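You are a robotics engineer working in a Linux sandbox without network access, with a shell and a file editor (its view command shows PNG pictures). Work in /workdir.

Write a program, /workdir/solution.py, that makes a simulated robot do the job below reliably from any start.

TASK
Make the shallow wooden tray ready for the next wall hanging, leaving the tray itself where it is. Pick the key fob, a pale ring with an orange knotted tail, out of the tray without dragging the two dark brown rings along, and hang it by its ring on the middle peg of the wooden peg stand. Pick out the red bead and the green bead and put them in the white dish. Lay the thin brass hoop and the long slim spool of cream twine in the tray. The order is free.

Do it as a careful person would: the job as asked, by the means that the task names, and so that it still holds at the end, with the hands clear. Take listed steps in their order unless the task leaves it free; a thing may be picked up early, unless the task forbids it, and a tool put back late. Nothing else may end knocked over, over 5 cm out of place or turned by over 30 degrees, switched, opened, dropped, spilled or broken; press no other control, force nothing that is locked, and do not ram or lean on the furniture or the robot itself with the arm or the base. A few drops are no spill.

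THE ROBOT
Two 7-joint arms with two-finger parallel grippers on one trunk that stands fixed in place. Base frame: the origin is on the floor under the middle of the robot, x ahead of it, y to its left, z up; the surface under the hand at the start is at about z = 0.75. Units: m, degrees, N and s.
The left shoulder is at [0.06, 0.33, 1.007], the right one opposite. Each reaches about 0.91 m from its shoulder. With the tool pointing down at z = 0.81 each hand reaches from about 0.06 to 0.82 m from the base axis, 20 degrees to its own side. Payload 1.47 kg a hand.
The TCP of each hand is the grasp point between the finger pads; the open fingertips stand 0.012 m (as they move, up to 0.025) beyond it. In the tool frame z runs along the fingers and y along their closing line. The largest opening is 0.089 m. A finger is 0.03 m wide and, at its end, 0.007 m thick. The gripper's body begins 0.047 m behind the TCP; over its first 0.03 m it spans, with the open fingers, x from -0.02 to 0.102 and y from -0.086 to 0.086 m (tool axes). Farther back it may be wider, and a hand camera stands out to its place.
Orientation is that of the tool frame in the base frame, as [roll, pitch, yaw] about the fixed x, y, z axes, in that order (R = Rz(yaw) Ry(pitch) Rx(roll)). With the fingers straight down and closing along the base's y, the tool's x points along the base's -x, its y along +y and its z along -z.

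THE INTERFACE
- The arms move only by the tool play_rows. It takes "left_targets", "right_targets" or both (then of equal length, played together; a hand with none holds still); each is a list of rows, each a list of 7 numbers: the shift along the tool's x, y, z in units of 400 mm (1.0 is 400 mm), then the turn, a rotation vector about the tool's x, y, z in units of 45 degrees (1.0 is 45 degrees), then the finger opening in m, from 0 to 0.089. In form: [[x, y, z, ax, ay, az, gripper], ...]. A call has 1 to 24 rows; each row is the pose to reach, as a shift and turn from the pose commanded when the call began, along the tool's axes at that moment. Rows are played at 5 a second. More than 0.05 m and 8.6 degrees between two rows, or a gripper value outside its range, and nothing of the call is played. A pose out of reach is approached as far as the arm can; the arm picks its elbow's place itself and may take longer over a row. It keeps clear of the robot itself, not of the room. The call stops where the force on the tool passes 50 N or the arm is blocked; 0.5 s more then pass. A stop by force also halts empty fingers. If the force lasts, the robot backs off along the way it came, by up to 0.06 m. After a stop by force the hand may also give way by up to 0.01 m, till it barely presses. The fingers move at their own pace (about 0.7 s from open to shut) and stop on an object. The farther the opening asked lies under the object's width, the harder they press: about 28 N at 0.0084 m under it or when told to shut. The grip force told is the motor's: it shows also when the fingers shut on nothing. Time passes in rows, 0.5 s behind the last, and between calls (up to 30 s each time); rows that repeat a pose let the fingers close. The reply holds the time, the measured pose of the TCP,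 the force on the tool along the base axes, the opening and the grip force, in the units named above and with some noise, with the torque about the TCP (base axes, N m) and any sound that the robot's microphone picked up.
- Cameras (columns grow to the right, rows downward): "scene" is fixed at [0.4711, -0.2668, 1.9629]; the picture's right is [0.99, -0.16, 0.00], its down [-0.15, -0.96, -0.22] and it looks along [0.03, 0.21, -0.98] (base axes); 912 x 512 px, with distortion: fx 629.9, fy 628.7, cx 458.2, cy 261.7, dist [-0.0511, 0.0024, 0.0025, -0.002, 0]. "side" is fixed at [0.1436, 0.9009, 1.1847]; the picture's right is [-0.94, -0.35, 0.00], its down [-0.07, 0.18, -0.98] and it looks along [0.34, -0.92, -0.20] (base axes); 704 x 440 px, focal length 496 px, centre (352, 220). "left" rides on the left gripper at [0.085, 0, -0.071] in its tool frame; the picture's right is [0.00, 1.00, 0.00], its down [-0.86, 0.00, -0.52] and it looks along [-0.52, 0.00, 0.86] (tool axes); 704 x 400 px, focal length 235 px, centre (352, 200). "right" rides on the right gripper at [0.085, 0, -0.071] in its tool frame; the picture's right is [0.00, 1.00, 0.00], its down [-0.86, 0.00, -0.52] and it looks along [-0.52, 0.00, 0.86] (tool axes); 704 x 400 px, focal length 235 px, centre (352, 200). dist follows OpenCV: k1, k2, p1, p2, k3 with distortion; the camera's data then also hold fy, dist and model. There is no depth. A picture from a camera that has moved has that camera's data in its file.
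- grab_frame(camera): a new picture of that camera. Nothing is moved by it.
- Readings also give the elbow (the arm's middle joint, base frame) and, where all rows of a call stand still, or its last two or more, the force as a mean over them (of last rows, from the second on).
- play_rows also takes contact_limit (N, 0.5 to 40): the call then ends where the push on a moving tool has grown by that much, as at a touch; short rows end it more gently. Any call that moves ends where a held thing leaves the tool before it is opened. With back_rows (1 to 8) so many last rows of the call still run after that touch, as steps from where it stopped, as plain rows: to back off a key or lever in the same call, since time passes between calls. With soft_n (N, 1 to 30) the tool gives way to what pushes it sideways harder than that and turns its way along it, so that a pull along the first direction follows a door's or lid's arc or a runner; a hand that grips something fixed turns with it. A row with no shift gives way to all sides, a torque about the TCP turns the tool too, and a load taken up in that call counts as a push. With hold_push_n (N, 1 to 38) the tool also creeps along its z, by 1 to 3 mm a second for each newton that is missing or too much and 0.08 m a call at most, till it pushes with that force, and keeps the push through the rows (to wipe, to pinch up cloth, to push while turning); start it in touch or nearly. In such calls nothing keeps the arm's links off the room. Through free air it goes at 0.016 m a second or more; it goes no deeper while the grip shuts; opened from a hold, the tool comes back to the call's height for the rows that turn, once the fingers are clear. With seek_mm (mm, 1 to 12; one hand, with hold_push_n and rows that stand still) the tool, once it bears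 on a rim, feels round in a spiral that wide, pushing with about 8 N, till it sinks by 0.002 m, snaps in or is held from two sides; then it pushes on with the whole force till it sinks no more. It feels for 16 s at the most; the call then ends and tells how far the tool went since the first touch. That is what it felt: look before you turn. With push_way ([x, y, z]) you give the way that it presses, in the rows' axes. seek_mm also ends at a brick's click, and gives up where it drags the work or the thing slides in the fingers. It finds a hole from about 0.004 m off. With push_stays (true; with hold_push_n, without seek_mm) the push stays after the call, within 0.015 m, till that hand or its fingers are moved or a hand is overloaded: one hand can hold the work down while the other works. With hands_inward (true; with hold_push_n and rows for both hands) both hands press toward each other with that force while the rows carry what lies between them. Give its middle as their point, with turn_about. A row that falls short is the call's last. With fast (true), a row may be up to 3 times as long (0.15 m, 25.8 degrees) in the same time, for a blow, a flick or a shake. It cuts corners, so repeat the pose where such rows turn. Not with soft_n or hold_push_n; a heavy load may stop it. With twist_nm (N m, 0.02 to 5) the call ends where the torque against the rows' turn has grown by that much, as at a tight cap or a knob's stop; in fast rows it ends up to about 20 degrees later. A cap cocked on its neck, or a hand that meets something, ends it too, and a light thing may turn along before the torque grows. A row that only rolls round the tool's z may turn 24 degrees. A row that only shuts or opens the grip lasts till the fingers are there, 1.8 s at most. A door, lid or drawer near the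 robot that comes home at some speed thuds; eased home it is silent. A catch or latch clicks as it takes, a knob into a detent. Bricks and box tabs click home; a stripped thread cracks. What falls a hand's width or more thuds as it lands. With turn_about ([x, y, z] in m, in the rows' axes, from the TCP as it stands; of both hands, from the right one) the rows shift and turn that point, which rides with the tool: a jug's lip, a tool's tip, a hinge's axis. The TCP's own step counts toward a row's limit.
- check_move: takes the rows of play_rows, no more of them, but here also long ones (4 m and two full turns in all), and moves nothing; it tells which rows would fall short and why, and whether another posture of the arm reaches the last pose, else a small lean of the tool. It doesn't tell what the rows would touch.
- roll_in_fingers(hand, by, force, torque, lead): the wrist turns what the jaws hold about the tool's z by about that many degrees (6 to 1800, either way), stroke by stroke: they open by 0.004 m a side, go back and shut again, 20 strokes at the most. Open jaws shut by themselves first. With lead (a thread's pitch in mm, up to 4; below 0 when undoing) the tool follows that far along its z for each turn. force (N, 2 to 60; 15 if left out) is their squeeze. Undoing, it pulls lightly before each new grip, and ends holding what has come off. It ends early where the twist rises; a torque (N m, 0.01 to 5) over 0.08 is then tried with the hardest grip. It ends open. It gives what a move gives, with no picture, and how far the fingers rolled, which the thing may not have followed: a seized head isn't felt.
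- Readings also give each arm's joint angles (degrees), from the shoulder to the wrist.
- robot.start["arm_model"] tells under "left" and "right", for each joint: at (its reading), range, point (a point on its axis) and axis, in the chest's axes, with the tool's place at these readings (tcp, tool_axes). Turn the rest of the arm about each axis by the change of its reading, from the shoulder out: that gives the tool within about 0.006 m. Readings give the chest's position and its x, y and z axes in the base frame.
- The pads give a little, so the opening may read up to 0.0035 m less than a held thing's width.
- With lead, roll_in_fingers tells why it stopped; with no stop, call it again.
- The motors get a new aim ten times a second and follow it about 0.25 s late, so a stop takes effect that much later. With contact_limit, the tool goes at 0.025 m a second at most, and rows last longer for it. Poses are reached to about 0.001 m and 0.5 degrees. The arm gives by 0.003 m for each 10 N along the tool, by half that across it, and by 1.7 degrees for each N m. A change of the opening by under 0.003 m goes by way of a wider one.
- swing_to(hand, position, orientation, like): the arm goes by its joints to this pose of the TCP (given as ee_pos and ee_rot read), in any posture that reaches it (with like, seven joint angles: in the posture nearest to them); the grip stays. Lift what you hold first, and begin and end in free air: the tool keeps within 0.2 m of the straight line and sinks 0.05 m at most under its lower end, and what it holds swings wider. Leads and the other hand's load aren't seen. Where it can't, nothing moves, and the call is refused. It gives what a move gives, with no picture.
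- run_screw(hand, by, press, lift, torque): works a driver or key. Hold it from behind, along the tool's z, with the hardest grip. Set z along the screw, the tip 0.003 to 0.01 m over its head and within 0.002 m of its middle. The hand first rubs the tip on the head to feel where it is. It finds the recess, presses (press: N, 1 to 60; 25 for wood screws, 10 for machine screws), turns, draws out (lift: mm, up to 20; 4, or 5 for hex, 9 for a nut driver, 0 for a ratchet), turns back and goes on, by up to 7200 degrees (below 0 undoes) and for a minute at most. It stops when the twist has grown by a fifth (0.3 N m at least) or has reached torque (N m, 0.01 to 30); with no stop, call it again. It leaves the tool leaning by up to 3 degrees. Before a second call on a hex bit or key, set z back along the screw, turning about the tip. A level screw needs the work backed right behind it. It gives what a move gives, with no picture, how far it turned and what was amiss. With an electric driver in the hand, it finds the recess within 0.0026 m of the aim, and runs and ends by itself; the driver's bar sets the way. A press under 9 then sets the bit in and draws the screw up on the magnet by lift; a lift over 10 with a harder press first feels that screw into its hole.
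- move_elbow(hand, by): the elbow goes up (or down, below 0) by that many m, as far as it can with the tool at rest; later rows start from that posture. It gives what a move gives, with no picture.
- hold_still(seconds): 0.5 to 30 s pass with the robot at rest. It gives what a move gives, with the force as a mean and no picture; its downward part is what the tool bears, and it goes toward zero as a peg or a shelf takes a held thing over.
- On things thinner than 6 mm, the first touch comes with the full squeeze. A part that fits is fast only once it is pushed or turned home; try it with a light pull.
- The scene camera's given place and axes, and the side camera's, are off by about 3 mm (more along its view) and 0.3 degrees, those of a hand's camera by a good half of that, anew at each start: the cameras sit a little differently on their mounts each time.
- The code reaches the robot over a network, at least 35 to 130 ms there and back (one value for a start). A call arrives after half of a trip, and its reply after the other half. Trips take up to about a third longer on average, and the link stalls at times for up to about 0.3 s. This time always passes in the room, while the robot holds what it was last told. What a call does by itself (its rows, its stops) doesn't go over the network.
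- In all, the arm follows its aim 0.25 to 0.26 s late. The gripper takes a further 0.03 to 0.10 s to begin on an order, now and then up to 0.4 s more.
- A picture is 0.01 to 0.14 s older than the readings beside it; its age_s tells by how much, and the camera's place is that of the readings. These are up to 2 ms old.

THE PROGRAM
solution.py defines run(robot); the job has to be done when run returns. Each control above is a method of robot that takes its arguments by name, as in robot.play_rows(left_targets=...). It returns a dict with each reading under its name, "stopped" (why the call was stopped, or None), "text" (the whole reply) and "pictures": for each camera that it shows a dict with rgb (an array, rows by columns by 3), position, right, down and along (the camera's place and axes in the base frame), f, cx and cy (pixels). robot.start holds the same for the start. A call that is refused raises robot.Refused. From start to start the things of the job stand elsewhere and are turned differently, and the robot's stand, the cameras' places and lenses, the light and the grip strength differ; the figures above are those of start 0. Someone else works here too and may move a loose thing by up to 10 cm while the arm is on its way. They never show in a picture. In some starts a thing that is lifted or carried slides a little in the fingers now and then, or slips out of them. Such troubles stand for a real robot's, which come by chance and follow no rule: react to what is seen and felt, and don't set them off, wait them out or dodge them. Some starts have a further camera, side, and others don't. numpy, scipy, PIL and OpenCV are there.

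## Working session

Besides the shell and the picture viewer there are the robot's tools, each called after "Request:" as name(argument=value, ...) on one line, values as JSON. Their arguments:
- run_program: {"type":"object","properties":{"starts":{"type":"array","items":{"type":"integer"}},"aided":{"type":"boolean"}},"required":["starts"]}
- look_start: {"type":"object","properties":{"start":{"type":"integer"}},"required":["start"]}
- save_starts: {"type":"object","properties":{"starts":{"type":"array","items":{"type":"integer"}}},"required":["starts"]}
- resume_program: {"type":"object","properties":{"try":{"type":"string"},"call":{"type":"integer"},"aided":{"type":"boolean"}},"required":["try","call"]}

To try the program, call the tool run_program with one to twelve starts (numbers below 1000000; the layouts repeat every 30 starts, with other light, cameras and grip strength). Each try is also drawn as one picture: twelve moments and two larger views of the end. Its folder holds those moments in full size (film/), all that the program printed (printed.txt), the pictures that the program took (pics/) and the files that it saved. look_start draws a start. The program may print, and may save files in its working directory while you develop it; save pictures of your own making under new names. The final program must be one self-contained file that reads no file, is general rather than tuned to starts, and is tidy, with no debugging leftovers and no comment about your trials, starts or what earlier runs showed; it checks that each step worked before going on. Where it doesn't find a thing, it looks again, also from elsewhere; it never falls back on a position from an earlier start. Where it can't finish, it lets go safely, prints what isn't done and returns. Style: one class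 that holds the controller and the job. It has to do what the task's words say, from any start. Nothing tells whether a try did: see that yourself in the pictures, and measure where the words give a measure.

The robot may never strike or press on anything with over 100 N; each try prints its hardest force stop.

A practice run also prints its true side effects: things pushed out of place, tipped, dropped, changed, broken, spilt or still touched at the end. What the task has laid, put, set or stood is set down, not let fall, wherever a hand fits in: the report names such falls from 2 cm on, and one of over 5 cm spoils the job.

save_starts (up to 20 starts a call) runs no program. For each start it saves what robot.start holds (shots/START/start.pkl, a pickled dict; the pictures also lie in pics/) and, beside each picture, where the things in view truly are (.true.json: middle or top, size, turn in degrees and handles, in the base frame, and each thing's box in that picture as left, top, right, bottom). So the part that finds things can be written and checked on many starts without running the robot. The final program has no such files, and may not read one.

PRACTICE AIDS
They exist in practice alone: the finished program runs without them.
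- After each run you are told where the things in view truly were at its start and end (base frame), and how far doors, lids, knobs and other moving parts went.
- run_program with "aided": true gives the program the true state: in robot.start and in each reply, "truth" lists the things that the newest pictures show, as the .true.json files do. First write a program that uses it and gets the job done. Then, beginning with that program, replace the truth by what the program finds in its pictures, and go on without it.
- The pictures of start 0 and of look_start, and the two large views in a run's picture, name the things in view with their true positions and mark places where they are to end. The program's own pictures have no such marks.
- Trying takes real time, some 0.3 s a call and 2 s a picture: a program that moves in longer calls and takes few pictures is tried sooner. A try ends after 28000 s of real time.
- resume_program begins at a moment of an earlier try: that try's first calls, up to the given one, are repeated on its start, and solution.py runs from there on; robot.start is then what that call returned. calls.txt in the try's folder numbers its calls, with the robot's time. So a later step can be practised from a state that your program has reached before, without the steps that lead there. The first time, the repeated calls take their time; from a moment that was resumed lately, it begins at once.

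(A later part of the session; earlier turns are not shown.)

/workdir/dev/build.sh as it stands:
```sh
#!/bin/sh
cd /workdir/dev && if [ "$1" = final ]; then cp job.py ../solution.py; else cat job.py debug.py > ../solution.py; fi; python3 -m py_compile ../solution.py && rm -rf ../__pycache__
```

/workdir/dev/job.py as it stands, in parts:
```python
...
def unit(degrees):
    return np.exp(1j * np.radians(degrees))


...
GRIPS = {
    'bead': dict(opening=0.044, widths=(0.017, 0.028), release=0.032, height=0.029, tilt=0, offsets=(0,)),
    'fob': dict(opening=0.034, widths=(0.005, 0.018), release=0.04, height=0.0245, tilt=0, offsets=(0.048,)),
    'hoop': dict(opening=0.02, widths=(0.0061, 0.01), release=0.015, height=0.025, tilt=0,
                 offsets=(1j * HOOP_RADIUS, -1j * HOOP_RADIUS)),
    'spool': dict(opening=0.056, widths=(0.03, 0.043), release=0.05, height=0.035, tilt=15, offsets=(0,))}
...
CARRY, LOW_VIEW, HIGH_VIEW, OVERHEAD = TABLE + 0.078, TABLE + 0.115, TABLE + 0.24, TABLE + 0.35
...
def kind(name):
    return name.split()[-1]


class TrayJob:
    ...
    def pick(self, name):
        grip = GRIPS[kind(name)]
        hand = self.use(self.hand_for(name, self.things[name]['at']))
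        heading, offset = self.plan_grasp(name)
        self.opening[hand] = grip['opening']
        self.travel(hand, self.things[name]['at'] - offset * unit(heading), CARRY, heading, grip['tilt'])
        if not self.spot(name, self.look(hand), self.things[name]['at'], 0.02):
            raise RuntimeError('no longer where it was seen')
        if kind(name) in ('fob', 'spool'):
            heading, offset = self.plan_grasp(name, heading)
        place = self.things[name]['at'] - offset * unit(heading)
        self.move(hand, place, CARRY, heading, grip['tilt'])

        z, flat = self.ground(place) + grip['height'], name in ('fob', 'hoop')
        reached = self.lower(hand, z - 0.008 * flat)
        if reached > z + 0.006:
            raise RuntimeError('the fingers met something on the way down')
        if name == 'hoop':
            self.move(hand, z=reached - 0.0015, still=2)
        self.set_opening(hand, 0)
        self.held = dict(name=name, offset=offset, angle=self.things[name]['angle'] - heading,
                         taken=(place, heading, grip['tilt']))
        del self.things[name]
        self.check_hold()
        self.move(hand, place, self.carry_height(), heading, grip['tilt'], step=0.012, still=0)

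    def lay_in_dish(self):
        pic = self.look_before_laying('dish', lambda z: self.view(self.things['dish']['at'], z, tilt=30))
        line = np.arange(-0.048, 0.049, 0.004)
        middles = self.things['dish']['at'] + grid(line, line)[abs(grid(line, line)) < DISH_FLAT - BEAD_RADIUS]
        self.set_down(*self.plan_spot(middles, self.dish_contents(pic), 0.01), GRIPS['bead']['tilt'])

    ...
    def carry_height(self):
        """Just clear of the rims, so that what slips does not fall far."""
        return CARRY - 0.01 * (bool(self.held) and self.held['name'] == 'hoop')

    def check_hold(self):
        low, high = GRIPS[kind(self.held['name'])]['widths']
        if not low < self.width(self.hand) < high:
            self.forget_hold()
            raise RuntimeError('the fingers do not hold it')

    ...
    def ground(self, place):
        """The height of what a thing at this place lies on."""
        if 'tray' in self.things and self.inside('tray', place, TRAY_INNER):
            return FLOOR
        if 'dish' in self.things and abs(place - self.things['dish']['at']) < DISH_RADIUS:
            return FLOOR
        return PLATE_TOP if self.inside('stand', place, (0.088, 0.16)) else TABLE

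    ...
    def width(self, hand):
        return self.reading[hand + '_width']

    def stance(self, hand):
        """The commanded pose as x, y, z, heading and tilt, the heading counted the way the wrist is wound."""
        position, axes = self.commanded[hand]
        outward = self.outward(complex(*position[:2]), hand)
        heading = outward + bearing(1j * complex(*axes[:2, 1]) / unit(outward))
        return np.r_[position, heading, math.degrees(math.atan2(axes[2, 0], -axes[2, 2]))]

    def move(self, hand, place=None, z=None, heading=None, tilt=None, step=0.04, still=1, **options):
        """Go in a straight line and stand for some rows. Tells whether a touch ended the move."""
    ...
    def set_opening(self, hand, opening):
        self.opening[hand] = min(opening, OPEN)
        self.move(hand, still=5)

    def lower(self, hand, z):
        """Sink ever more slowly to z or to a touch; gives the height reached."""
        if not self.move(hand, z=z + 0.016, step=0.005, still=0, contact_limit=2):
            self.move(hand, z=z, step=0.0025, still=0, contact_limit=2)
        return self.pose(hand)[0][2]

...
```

View /workdir/runs/018_start5/film.png

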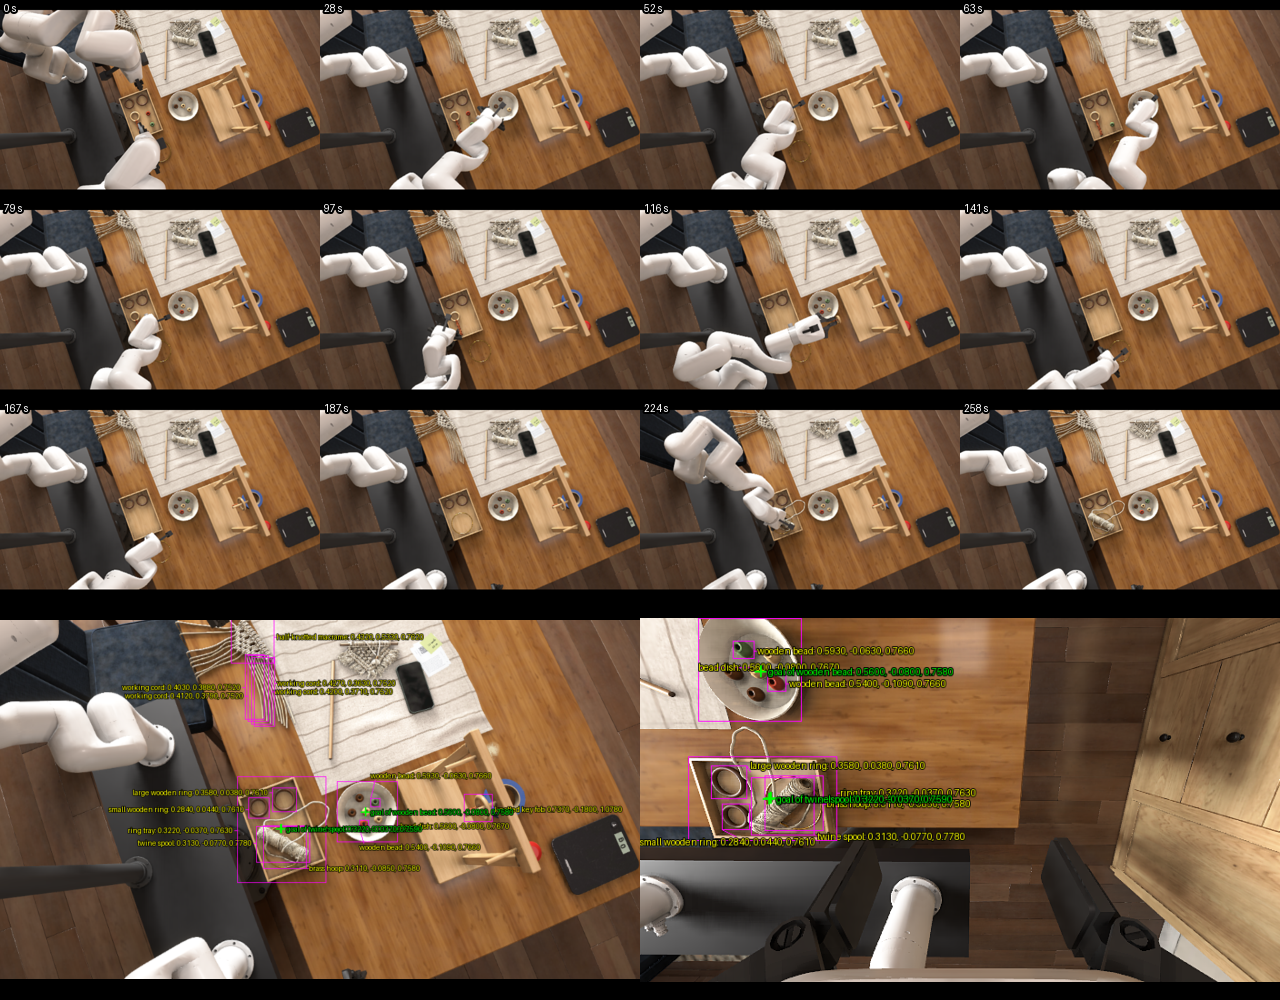

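```bash
cd /workdir/runs; python3 - <<'EOF'
import re,glob
rows=[]
for f in sorted(glob.glob('01[78]_*/printed.txt')):
    yaw=None; L=open(f).read().splitlines(); inh=False
    for i,l in enumerate(L):
        if l.startswith('=='): inh='hoop' in l
        m=re.search(r'find hoop in \d+ half 0.02: .*?a=-?\d+/(-?\d+)',l)
        if m: yaw=int(m[1]); k=i
        m=re.search(r'n=5 \[.*?, .*?, (0\.77\d), (.*?), .*w=(0\.00\d+)',l)
        if m and inh: rows.append(((float(m[2])-yaw),float(m[3]),f[:10]))
for r in rows: print(f'{r[0]%360:6.1f} m30={r[0]%30:4.1f} m22.5={r[0]%22.5:4.1f} m18={r[0]%18:4.1f} m15={r[0]%15:4.1f}',r[1:])
EOF
for s in 4 5 6 7; do grep -E "n=5 .*w=0\.0(0|1[0-4]|2[0-6])" 018_start$s/printed.txt | grep -oE "w=[0-9.]+" | tr '\n' ' '; echo; done; cat ../dev/exp4.py | head -70; tail -25 016_start4/printed.txt | cut -c1-160
```

```text
  96.9 m30= 6.9 m22.5= 6.9 m18= 6.9 m15= 6.9 (0.0076, '017_start1')
 113.7 m30=23.7 m22.5= 1.2 m18= 5.7 m15= 8.7 (0.0072, '017_start2')
 119.8 m30=29.8 m22.5= 7.2 m18=11.8 m15=14.8 (0.0078, '017_start2')
 246.9 m30= 6.9 m22.5=21.9 m18=12.9 m15= 6.9 (0.0071, '018_start4')
  19.2 m30=19.2 m22.5=19.2 m18= 1.2 m15= 4.2 (0.0061, '018_start5')
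  21.7 m30=21.7 m22.5=21.7 m18= 3.7 m15= 6.7 (0.0069, '018_start5')
 140.3 m30=20.3 m22.5= 5.3 m18=14.3 m15= 5.3 (0.0068, '018_start6')
 347.9 m30=17.9 m22.5=10.4 m18= 5.9 m15= 2.9 (0.0048, '018_start7')
 342.9 m30=12.9 m22.5= 5.4 m18= 0.9 m15=12.9 (0.0053, '018_start7')
 347.6 m30=17.6 m22.5=10.2 m18= 5.7 m15= 2.7 (0.0054, '018_start7')
 347.1 m30=17.1 m22.5= 9.6 m18= 5.1 m15= 2.1 (0.0047, '018_start7')
 343.9 m30=13.9 m22.5= 6.4 m18= 1.9 m15=13.9 (0.0044, '018_start7')
 346.2 m30=16.2 m22.5= 8.8 m18= 4.2 m15= 1.2 (0.004, '018_start7')
 344.0 m30=14.0 m22.5= 6.5 m18= 2.0 m15=14.0 (0.0049, '018_start7')
 346.1 m30=16.1 m22.5= 8.6 m18= 4.1 m15= 1.1 (0.0044, '018_start7')
w=0.0235 w=0.0245 w=0.0245 w=0.0083 w=0.0203 w=0.0071 w=0.0148 w=0.0148 
w=0.0241 w=0.0242 w=0.0242 w=0.0078 w=0.0061 w=0.0201 w=0.0069 w=0.0149 w=0.0149 
w=0.0239 w=0.0239 w=0.0246 w=0.0246 w=0.0077 w=0.0204 w=0.0068 w=0.0148 w=0.0148 
w=0.024 w=0.024 w=0.0242 w=0.0242 w=0.0082 w=0.0048 w=0.0053 w=0.0054 w=0.0204 w=0.0047 w=0.0044 w=0.004 w=0.0206 w=0.0049 w=0.0044 


def run(robot):
    J = Debug(robot)
    h = J.hand = 'right'
    J.play = lambda *a, **k: TrayJob.play(J, *a, **k)
    def show(say=False):
        p = J.robot.grab_frame(camera='right')
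        t = [t for t in p['truth'] if t['name'] == 'brass hoop'][0]
        return complex(*t['centre'][:2]), t['yaw']
    def lean():
        R = J.pose(h)[1]
        return np.round(np.degrees(R[2, :2]), 2).tolist()
    J.move(h, REST[h], OVERHEAD, 0, 15)
    J.move(h, 0.4 - 0.3j, 0.9, 0, 0)
    for k in range(14):
        heading = (k * 23) % 60 - 30
        level = k % 2
        c, yaw = show()
        g = c - 0.059j * unit(heading)
        zc = TABLE + 0.025
        J.opening[h] = 0.02
        J.move(h, g, 0.81, heading, 0)
        J.move(h, g, zc + 0.005, step=0.012)
        t0 = None
        try:
            z0 = J.lower(h, zc - 0.008)
            J.move(h, z=z0 - 0.0015, tilt=0, still=2)
            l0 = lean()
            if level:
                for _ in range(2):
                    p, R = J.pose(h)
                    want = attitude(heading, 0)
                    d = Rotation.from_matrix(R.T @ want).as_rotvec(degrees=True) / 45
                    J.reading = robot.play_rows(right_targets=[[0, 0, 0, d[0], d[1], 0, 0.02]] * 2)
            l1, F, M = lean(), J.reading['right_force'], J.pose(h)[1].T @ J.reading['right_moment']
            J.reading = robot.play_rows(right_targets=[[0, 0, 0, 0, 0, 0, 0]] * 5)
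            J.opening[h] = 0
            print('ph', round((yaw - heading) % 45), 'level', level, l0, l1, lean(), 'F', F[2], J.reading['right_force'][2], 'M', np.round(M[:2], 2), 'w', J.width(h), end=' ')
            if J.reading['stopped']: raise RuntimeError(J.reading['stopped'])
            t0 = J.reading['t']
            J.move(h, z=zc + 0.015, step=0.008)
            here = complex(*J.stance(h)[:2])
            for n in range(2):
                J.play(h, [(xyz(here + 0.02j * math.sin(k * math.pi / 11), zc + 0.015), attitude(heading, 0)) for k in range(1, 23)])
            J.move(h, z=zc + 0.002)
            J.set_opening(h, 0.02)
            print('   HELD', round(J.reading['t'] - t0, 1))
        except RuntimeError as e:
            print('   SLIP after', t0 and round(J.reading['t'] - t0, 1), str(e)[30:70])
            J.commanded[h] = J.pose(h)
            J.set_opening(h, 0.02)
        J.move(h, z=0.81, step=0.02)
ph 17 level 0 [0.0, -0.5] [0.0, -0.5] [0.1, -0.5] F 2.8 2.1 M [-0.02 -0.04] w 0.0081    HELD 14.3
ph 38 level 1 [0.0, 0.0] [0.0, 0.0] [0.0, 0.0] F 5.1 4.1 M [ 0.01 -0.04] w 0.0075    HELD 14.2
ph 14 level 0 [0.2, 0.0] [0.2, 0.0] [0.3, 0.0] F 2.9 2.9 M [-0.04 -0.06] w 0.0042    SLIP after 4.3 : the held thing left the tool; the comm
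ph 6 level 1 [0.1, -0.0] [-0.3, 0.0] [-0.2, -0.1] F 5.0 3.5 M [-0.04  0.  ] w 0.0064    HELD 14.2
ph 27 level 0 [0.1, 0.1] [0.1, 0.1] [0.1, -0.0] F 2.2 2.8 M [ 0.   -0.03] w 0.0077    HELD 14.2
ph 3 level 1 [0.0, 0.2] [0.0, -0.1] [0.0, 0.1] F 4.9 3.6 M [-0.06 -0.04] w 0.0079    HELD 14.2
ph 39 level 0 [0.3, -0.0] [0.3, -0.0] [0.2, -0.0] F 2.5 3.1 M [ 0.01 -0.04] w 0.0064    HELD 14.4
ph 17 level 1 [-0.1, -0.2] [0.0, -0.1] [0.0, 0.0] F 5.7 4.7 M [-0.04 -0.01] w 0.0044    SLIP after 12.3  the held thing left the tool; the comma
ph 8 level 0 [0.0, 0.1] [0.0, 0.1] [-0.1, 0.1] F 1.7 3.7 M [0.08 0.06] w 0.0068    HELD 14.2
ph 29 level 1 [-0.2, 0.0] [-0.1, 0.0] [0.0, -0.0] F 6.6 6.3 M [0.03 0.05] w 0.0079    HELD 14.6
ph 5 level 0 [0.1, -0.0] [0.1, -0.0] [0.0, -0.0] F 2.9 2.8 M [-0.   -0.05] w 0.0077    HELD 14.6
ph 41 level 1 [0.0, 0.0] [0.0, 0.0] [0.0, 0.0] F 3.0 1.1 M [-0.01 -0.05] w 0.0059    SLIP after 4.6 : the held thing left the tool; the comm
ph 31 level 0 [0.0, 0.1] [0.0, 0.1] [0.0, -0.0] F 1.9 3.0 M [0.06 0.02] w 0.0081    HELD 14.2
ph 8 level 1 [0.0, -0.3] [0.0, -0.0] [-0.0, 0.1] F 2.8 2.8 M [0.02 0.01] w 0.0069    HELD 14.2
```

```bash
cd /workdir/runs; grep -hE " w 0\.0" 01[456]_*/printed.txt | sed -E 's/.* w (0\.[0-9]+).*(HELD [0-9.]*|SLIP after [0-9.]*|SLIP.{12}).*/\1 \2/' | sort | awk '{printf "%s | ", $0} END {print ""}' | cut -c1-4000; head -3 014_start1/printed.txt 015_start1/printed.txt | cut -c1-200
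```

```text
0.0 SLIP after  | 0.0 SLIP in leg -1 s | 0.0001 SLIP in leg -1 s | 0.0001 SLIP in leg -1 s | 0.0037 SLIP in leg 0 st | 0.0037 SLIP in leg 1 st | 0.0039 SLIP after 16.8 | 0.0039 SLIP in leg 0 st | 0.004 SLIP after 11.0 | 0.004 SLIP after 36.6 | 0.004 SLIP in leg -1 s | 0.004 SLIP in leg 0 st | 0.004 SLIP in leg 0 st | 0.004 SLIP in leg 1 st | 0.004 SLIP in leg 2 st | 0.0041 SLIP after 12.6 | 0.0041 SLIP after 15.6 | 0.0041 SLIP in leg 0 st | 0.0041 SLIP in leg 1 st | 0.0041 SLIP in leg 2 st | 0.0042 SLIP after 1.4 | 0.0042 SLIP after 13.3 | 0.0042 SLIP after 15.9 | 0.0042 SLIP after 2.7 | 0.0042 SLIP after 4.3 | 0.0042 SLIP in leg 1 st | 0.0043 SLIP after 8.3 | 0.0044 SLIP after 12.3 | 0.0044 SLIP in leg 3 st | 0.0049 SLIP after 1.1 | 0.0054 SLIP after 1.2 | 0.0059 SLIP after 4.6 | 0.0064 HELD 14.2 | 0.0064 HELD 14.4 | 0.0065 SLIP after 7.9 | 0.0067 HELD 14.0 | 0.0067 HELD 14.1 | 0.0068 HELD 13.8 | 0.0068 HELD 14.1 | 0.0068 HELD 14.2 | 0.0069 HELD 14.2 | 0.007 HELD 13.9 | 0.007 HELD 14.0 | 0.007 SLIP after 1.2 | 0.0071 HELD 14.0 | 0.0072 SLIP after 6.4 | 0.0073 SLIP after 1.1 | 0.0073 SLIP after 6.2 | 0.0075 HELD 14.2 | 0.0076 HELD 13.9 | 0.0076 HELD 14.1 | 0.0077 HELD 14.1 | 0.0077 HELD 14.2 | 0.0077 HELD 14.6 | 0.0077 SLIP after 1.2 | 0.0079 HELD 14.0 | 0.0079 HELD 14.2 | 0.0079 HELD 14.6 | 0.008 HELD 14.0 | 0.008 HELD 14.1 | 0.008 HELD 14.1 | 0.0081 HELD 14.0 | 0.0081 HELD 14.0 | 0.0081 HELD 14.1 | 0.0081 HELD 14.2 | 0.0081 HELD 14.3 | 
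==> 014_start1/printed.txt <==
sink 0.001 shut 0 tilt 10 z 0.0003 -0.3 6.8 8.5 w 0.0001 22.3    SLIP in leg -1 stopped in row 3 (right hand): the held thing left the tool;
sink 0.001 shut 0 tilt 25 z 0.0001 0.0 2.8 2.9 w 0.004 25.6    SLIP in leg 0 stopped in row 13 (right hand): the held thing left the tool
sink 0.001 shut 0 tilt 40 z 0.0002 0.5 3.9 2.7 w 0.0037 25.5    SLIP in leg 1 stopped in row 20 (right hand): the held thing left the tool

==> 015_start1/printed.txt <==
y shut 0 tilt 40 w 0.0042 25.4    SLIP after 15.9 stopped in row 20 (right hand): the held thing left the tool
rest shut 0 tilt 40 w 0.004 25.4 [0.404, -0.401, 0.759] 7 [ 0.4028 -0.4577  0.793 ] 0.004 rested 21.5    SLIP after 36.6 stopped in row 14 (right hand): the held thing left the tool
slow shut 0 tilt 40 w 0.0039 25.3    SLIP after 16.8 stopped in row 22 (right hand): the held thing left the tool
```

```bash
cd /workdir/dev; python3 - <<'EOF'
s=open('job.py').read()
def rep(old,new):
    global s
    assert s.count(old)==1,(s.count(old),old)
    s=s.replace(old,new)
def between(a,b): return s[s.index(a):s.index(b)]
rep(between("        place = self.things[name]['at'] - offset * unit(heading)\n        self.move(hand, place, CARRY","    def lay_in_dish"),'''
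        # The hoop is pinched at neighbouring places until the width tells that its wire is well wedged.
        for tries, heading in enumerate(heading + np.tile((0, 10, -10), 2)):
            place = self.things[name]['at'] - offset * unit(heading)
            self.close_on(name, place, heading)
            if name != 'hoop' or not 0.003 < self.width(hand) < 0.0075 - 0.0002 * tries:
                break
        self.held = dict(name=name, offset=offset, angle=self.things[name]['angle'] - heading,
                         taken=(place, heading, grip['tilt']))
        del self.things[name]
        self.check_hold()
        self.move(hand, place, self.carry_height(), heading, grip['tilt'], step=0.012, still=0)

    def close_on(self, name, place, heading):
        """Sink over a thing and shut the fingers; flat things are taken with the fingertips on the ground."""
        hand, grip = self.hand, GRIPS[kind(name)]
        z = self.ground(place) + grip['height']
        if self.opening[hand] != grip['opening']:
            self.set_opening(hand, grip['opening'])
        self.move(hand, place, max(self.stance(hand)[2], z + 0.003), heading, grip['tilt'])
        reached = self.lower(hand, z - 0.008 * (name in ('fob', 'hoop')))
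        if reached > z + 0.006:
            raise RuntimeError('the fingers met something on the way down')
        if name == 'hoop':
            self.move(hand, z=reached - 0.0015, still=2)
        self.set_opening(hand, 0)

''')
open('job.py','w').write(s)
EOF
./build.sh; cd ../runs; for s in 4 5 6 7; do echo $s; grep -E "TRUTH" 018_start$s/printed.txt | cut -c1-130 | head -8; done; sed -n 1,48p 018_start4/printed.txt | cut -c1-170
```

```text
4
   TRUTH pic 15 knotted key fob [0.586, -0.127, 1.097] -> [0.686, -0.13, 1.078] yaw -90.0 tilt 89
   TRUTH pic 19 brass hoop [0.329, 0.114, 0.794] -> [0.323, 0.114, 0.758] yaw 121.0 tilt 0
   TRUTH pic 25 twine spool [0.338, 0.098, 0.85] -> [0.333, 0.097, 0.777] yaw -155.0 tilt 92
5
   TRUTH pic 15 knotted key fob [0.635, -0.183, 1.097] -> [0.737, -0.18, 1.078] yaw -90.0 tilt 90
   TRUTH pic 21 brass hoop [0.313, -0.083, 0.793] -> [0.311, -0.085, 0.758] yaw -10.0 tilt 0
   TRUTH pic 26 twine spool [0.31, -0.074, 0.813] -> [0.313, -0.077, 0.778] yaw -140.0 tilt 90
6
   TRUTH pic 15 knotted key fob [0.692, -0.228, 1.097] -> [0.786, -0.23, 1.078] yaw -90.0 tilt 90
   TRUTH pic 19 brass hoop [0.388, -0.052, 0.794] -> [0.388, -0.05, 0.758] yaw -138.0 tilt 0
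   TRUTH pic 24 twine spool [0.381, -0.045, 0.813] -> [0.378, -0.044, 0.778] yaw -134.0 tilt 90
7
   TRUTH pic 15 knotted key fob [0.681, -0.225, 1.098] -> [0.786, -0.23, 1.078] yaw -91.0 tilt 90
   TRUTH pic 18 brass hoop [0.407, -0.394, 0.752] -> [0.404, -0.396, 0.752] yaw 5.0 tilt 0
   TRUTH pic 20 brass hoop [0.404, -0.396, 0.752] -> [0.403, -0.399, 0.752] yaw 4.0 tilt 0
   TRUTH pic 24 brass hoop [0.403, -0.4, 0.752] -> [0.401, -0.406, 0.752] yaw 5.0 tilt 0
   TRUTH pic 26 brass hoop [0.401, -0.406, 0.752] -> [0.402, -0.409, 0.752] yaw 4.0 tilt 0
   TRUTH pic 28 brass hoop [0.402, -0.409, 0.752] -> [0.401, -0.412, 0.752] yaw 5.0 tilt 0
   TRUTH pic 30 brass hoop [0.401, -0.412, 0.752] -> [0.4, -0.415, 0.752] yaw 5.0 tilt 0
   TRUTH pic 32 brass hoop [0.4, -0.415, 0.752] -> [0.398, -0.42, 0.752] yaw 6.0 tilt 0
  t=5.7 l n=24 [0.376, 0.428, 1.108, -7.15, 14.4] e=[-0.1, 0.7, -0.4] w=0.0889 F=[-0.2, -0.1, -0.5] j=[-9, -40, -9, 132, 0, 74, -24]   
  t=6.7 l n=2 [0.38, 0.44, 1.1, -0.026, 15.05] e=[0.0, -0.3, 0.1] w=0.0889 F=[-0.1, -0.1, -0.7] j=[-12, -39, -8, 133, 0, 72, -18]   
  t=12.1 r n=24 [0.377, -0.426, 1.108, 7.25, 14.45] e=[0.6, 0.7, 0.1] w=0.0887 F=[-0.2, -0.8, -0.5] j=[-10, -39, -7, 132, 1, 74, -24]   
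  t=13.2 r n=2 [0.38, -0.44, 1.1, -0.1, 14.9] e=[-0.3, -0.3, -0.4] w=0.0887 F=[0.1, 0.7, -0.6] j=[-13, -39, -7, 133, 0, 72, -19]   
    find dish in left half 0.6: e=(0.4,-1.4) a=-0/90 s=0.86 0.2s
    find dish in right half 0.6: e=(-0.3,-1.5) a=-1/90 s=0.86 0.2s
  t=28.3 r n=13 [0.443, -0.076, 0.865, 33.57, 25.1] e=[-0.3, -0.6, 0.9] w=0.0887 F=[-0.1, 0.0, 0.5] j=[10, -4, 25, 150, 8, 8, -6]   
  pic 1 right
    find dish in 1 half 0.12: e=(1.0,-2.9) a=0/90 s=0.85 0.0s
    find tray in left half 0.6: e=(-1.4,-1.6) a=90/90 s=0.77 | e=(379.3,-162.7) a=91/90 s=0.60 4.1s
    find tray in right half 0.6: e=(0.0,-0.3) a=90/90 s=0.79 | e=(374.7,-162.1) a=89/90 s=0.52 4.1s
  t=38.8 r n=7 [0.276, 0.002, 0.865, 56.977, 24.85] e=[0.3, 0.0, -0.3] w=0.0887 F=[0.5, 0.2, 0.4] j=[35, -16, 27, 161, 29, 10, -21]   
  pic 2 right
    find tray in 2 half 0.12: e=(1.0,0.5) a=90/90 s=0.76 | e=(-19.7,70.0) a=91/90 s=0.39 0.9s
    rings ['e=(0.6,-3.5) a=2/90 s=0.75', 'e=(-1.2,-2.8) a=4/90 s=0.67']
    find red bead in 2 half 0.12: e=(1.5,0.0) a=0/90 s=1.00 | e=(1.5,0.0) a=1/90 s=1.00 0.0s
    find green bead in 2 half 0.12: e=(2.0,0.0) a=1/90 s=0.91 | e=(-62.0,-0.5) a=0/90 s=0.00 0.0s
    find fob in 2 half 0.12: e=(1.4,1.4) a=-90/270 s=0.83 | e=(-68.6,-75.1) a=-87/270 s=0.50 0.8s
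== red bead
  t=42.1 r n=3 [0.244, 0.009, 0.865, 61.469, 24.95] e=[0.6, 0.1, -0.6] w=0.0887 F=[0.2, -1.0, -1.2] j=[41, -18, 28, 163, 31, 10, -22]   
  pic 3 right
    find red bead in 3 half 0.12: e=(1.5,0.0) a=3/90 s=1.00 | e=(1.5,0.0) a=0/90 s=1.00 0.0s
    find tray in 3 half 0.1: e=(0.1,-0.2) a=90/90 s=0.68 | e=(1.2,-65.0) a=92/90 s=0.36 0.9s
    rings ['e=(-0.5,-2.4) a=-1/90 s=0.78', 'e=(-1.9,-2.5) a=1/90 s=0.66']
    find green bead in 3 half 0.12: e=(1.6,0.8) a=-0/90 s=0.87 | e=(66.1,-0.2) a=0/90 s=0.00 0.0s
    find fob in 3 half 0.12: e=(1.5,1.3) a=-89/270 s=0.80 | e=(-68.8,-75.0) a=-88/270 s=0.51 0.8s
  t=46.7 r n=10 [0.281, 0.08, 0.828, 12.889, 0.1] e=[-0.2, 0.2, 0.7] w=0.044 F=[-0.7, 0.8, 0.1] j=[8, 19, 54, 127, -23, 44, 65]   
  pic 4 right
    find red bead in 4 half 0.02: e=(0.5,-1.0) a=-3/90 s=0.96 | e=(0.5,-1.0) a=2/90 s=0.96 0.0s
  t=47.9 r n=2 [0.28, 0.079, 0.828, 12.889, 0.1] e=[-0.2, 0.9, 0.7] w=0.044 F=[-0.2, -0.7, -0.2] j=[8, 19, 55, 128, -23, 43, 65]   
  t=49.8 r n=6 [0.28, 0.079, 0.8, 12.945, 0.05] e=[-0.1, -0.1, -0.2] w=0.044 F=[0.0, 0.3, -0.1] j=[12, 23, 50, 128, -27, 40, 68] {'contact_limit': 2}  
  t=51.8 r n=7 [0.28, 0.079, 0.784, 12.922, 0.075] e=[-1.0, -0.1, -0.5] w=0.044 F=[-0.3, 0.5, 0.0] j=[14, 25, 48, 128, -30, 38, 71] {'contact_limit': 2}  
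  t=53.8 r n=5 [0.28, 0.079, 0.784, 12.911, 0.087] e=[-0.4, 0.1, -0.0] w=0.0235 F=[0.9, 0.3, -0.4] j=[14, 25, 48, 128, -30, 38, 71]   
  t=55.4 r n=4 [0.281, 0.079, 0.828, 12.839, -0.1] e=[0.1, -0.4, 0.4] w=0.0235 F=[-0.7, -0.1, 0.1] j=[8, 19, 55, 128, -23, 44, 65]   
  t=58.0 r n=9 [0.444, -0.077, 0.827, 33.312, 29.95] e=[-0.6, -0.4, -1.6] w=0.0235 F=[-0.3, 0.4, -0.4] j=[-4, 8, 25, 144, -83, -3, 70]   
  pic 5 right
    find dish in 5 half 0.12: e=(-1.0,-4.0) a=1/90 s=0.74 | e=(-20.5,157.4) a=2/90 s=0.28 0.0s
  t=60.8 r n=4 [0.485, -0.062, 0.828, 33.356, -0.0] e=[0.2, 0.6, -0.3] w=0.0235 F=[0.6, 0.4, 0.1] j=[-22, 31, 59, 118, -34, 50, 23]   
  t=63.0 r n=8 [0.485, -0.062, 0.792, 33.378, -0.05] e=[0.3, -0.7, 0.4] w=0.0235 F=[-0.2, 0.6, 0.4] j=[-18, 34, 54, 118, -39, 47, 26] {'contact_limit': 2}  
  t=65.0 r n=7 [0.486, -0.062, 0.781, 33.4, -0.1] e=[0.2, -0.1, 5.4] w=0.0235 F=[-0.2, -0.1, -0.2] j=[-17, 36, 52, 118, -40, 46, 26] {'contact_limit': 2} stopped in row 7
  t=66.6 r n=5 [0.486, -0.062, 0.781, 33.4, -0.05] e=[0.1, 0.1, 0.0] w=0.0325 F=[1.0, -0.4, 1.0] j=[-18, 36, 52, 119, -40, 45, 26]   
  t=68.3 r n=5 [0.485, -0.062, 0.828, 33.356, -0.0] e=[-0.4, -0.9, -0.7] w=0.0325 F=[0.3, 0.4, 0.7] j=[-22, 30, 58, 118, -34, 50, 22]   
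  t=70.1 r n=6 [0.417, -0.105, 0.865, 32.069, 25.0] e=[-0.3, 0.0, -0.6] w=0.0886 F=[0.2, 1.0, 0.3] j=[-96, 16, 121, 154, -48, 13, 36]   
  pic 6 right
    find red bead in 6 half 0.12: e=(2.0,-0.6) a=1/108 s=0.97 0.0s
    find dish in 6 half 0.1: e=(0.4,-3.3) a=2/91 s=0.82 0.0s
== green bead
  t=72.8 r n=9 [0.248, 0.073, 0.865, 64.872, 24.9] e=[-0.1, 0.9, -0.4] w=0.0886 F=[-0.3, 0.2, -1.2] j=[-65, 9, 125, 152, -30, 10, 23]   
```

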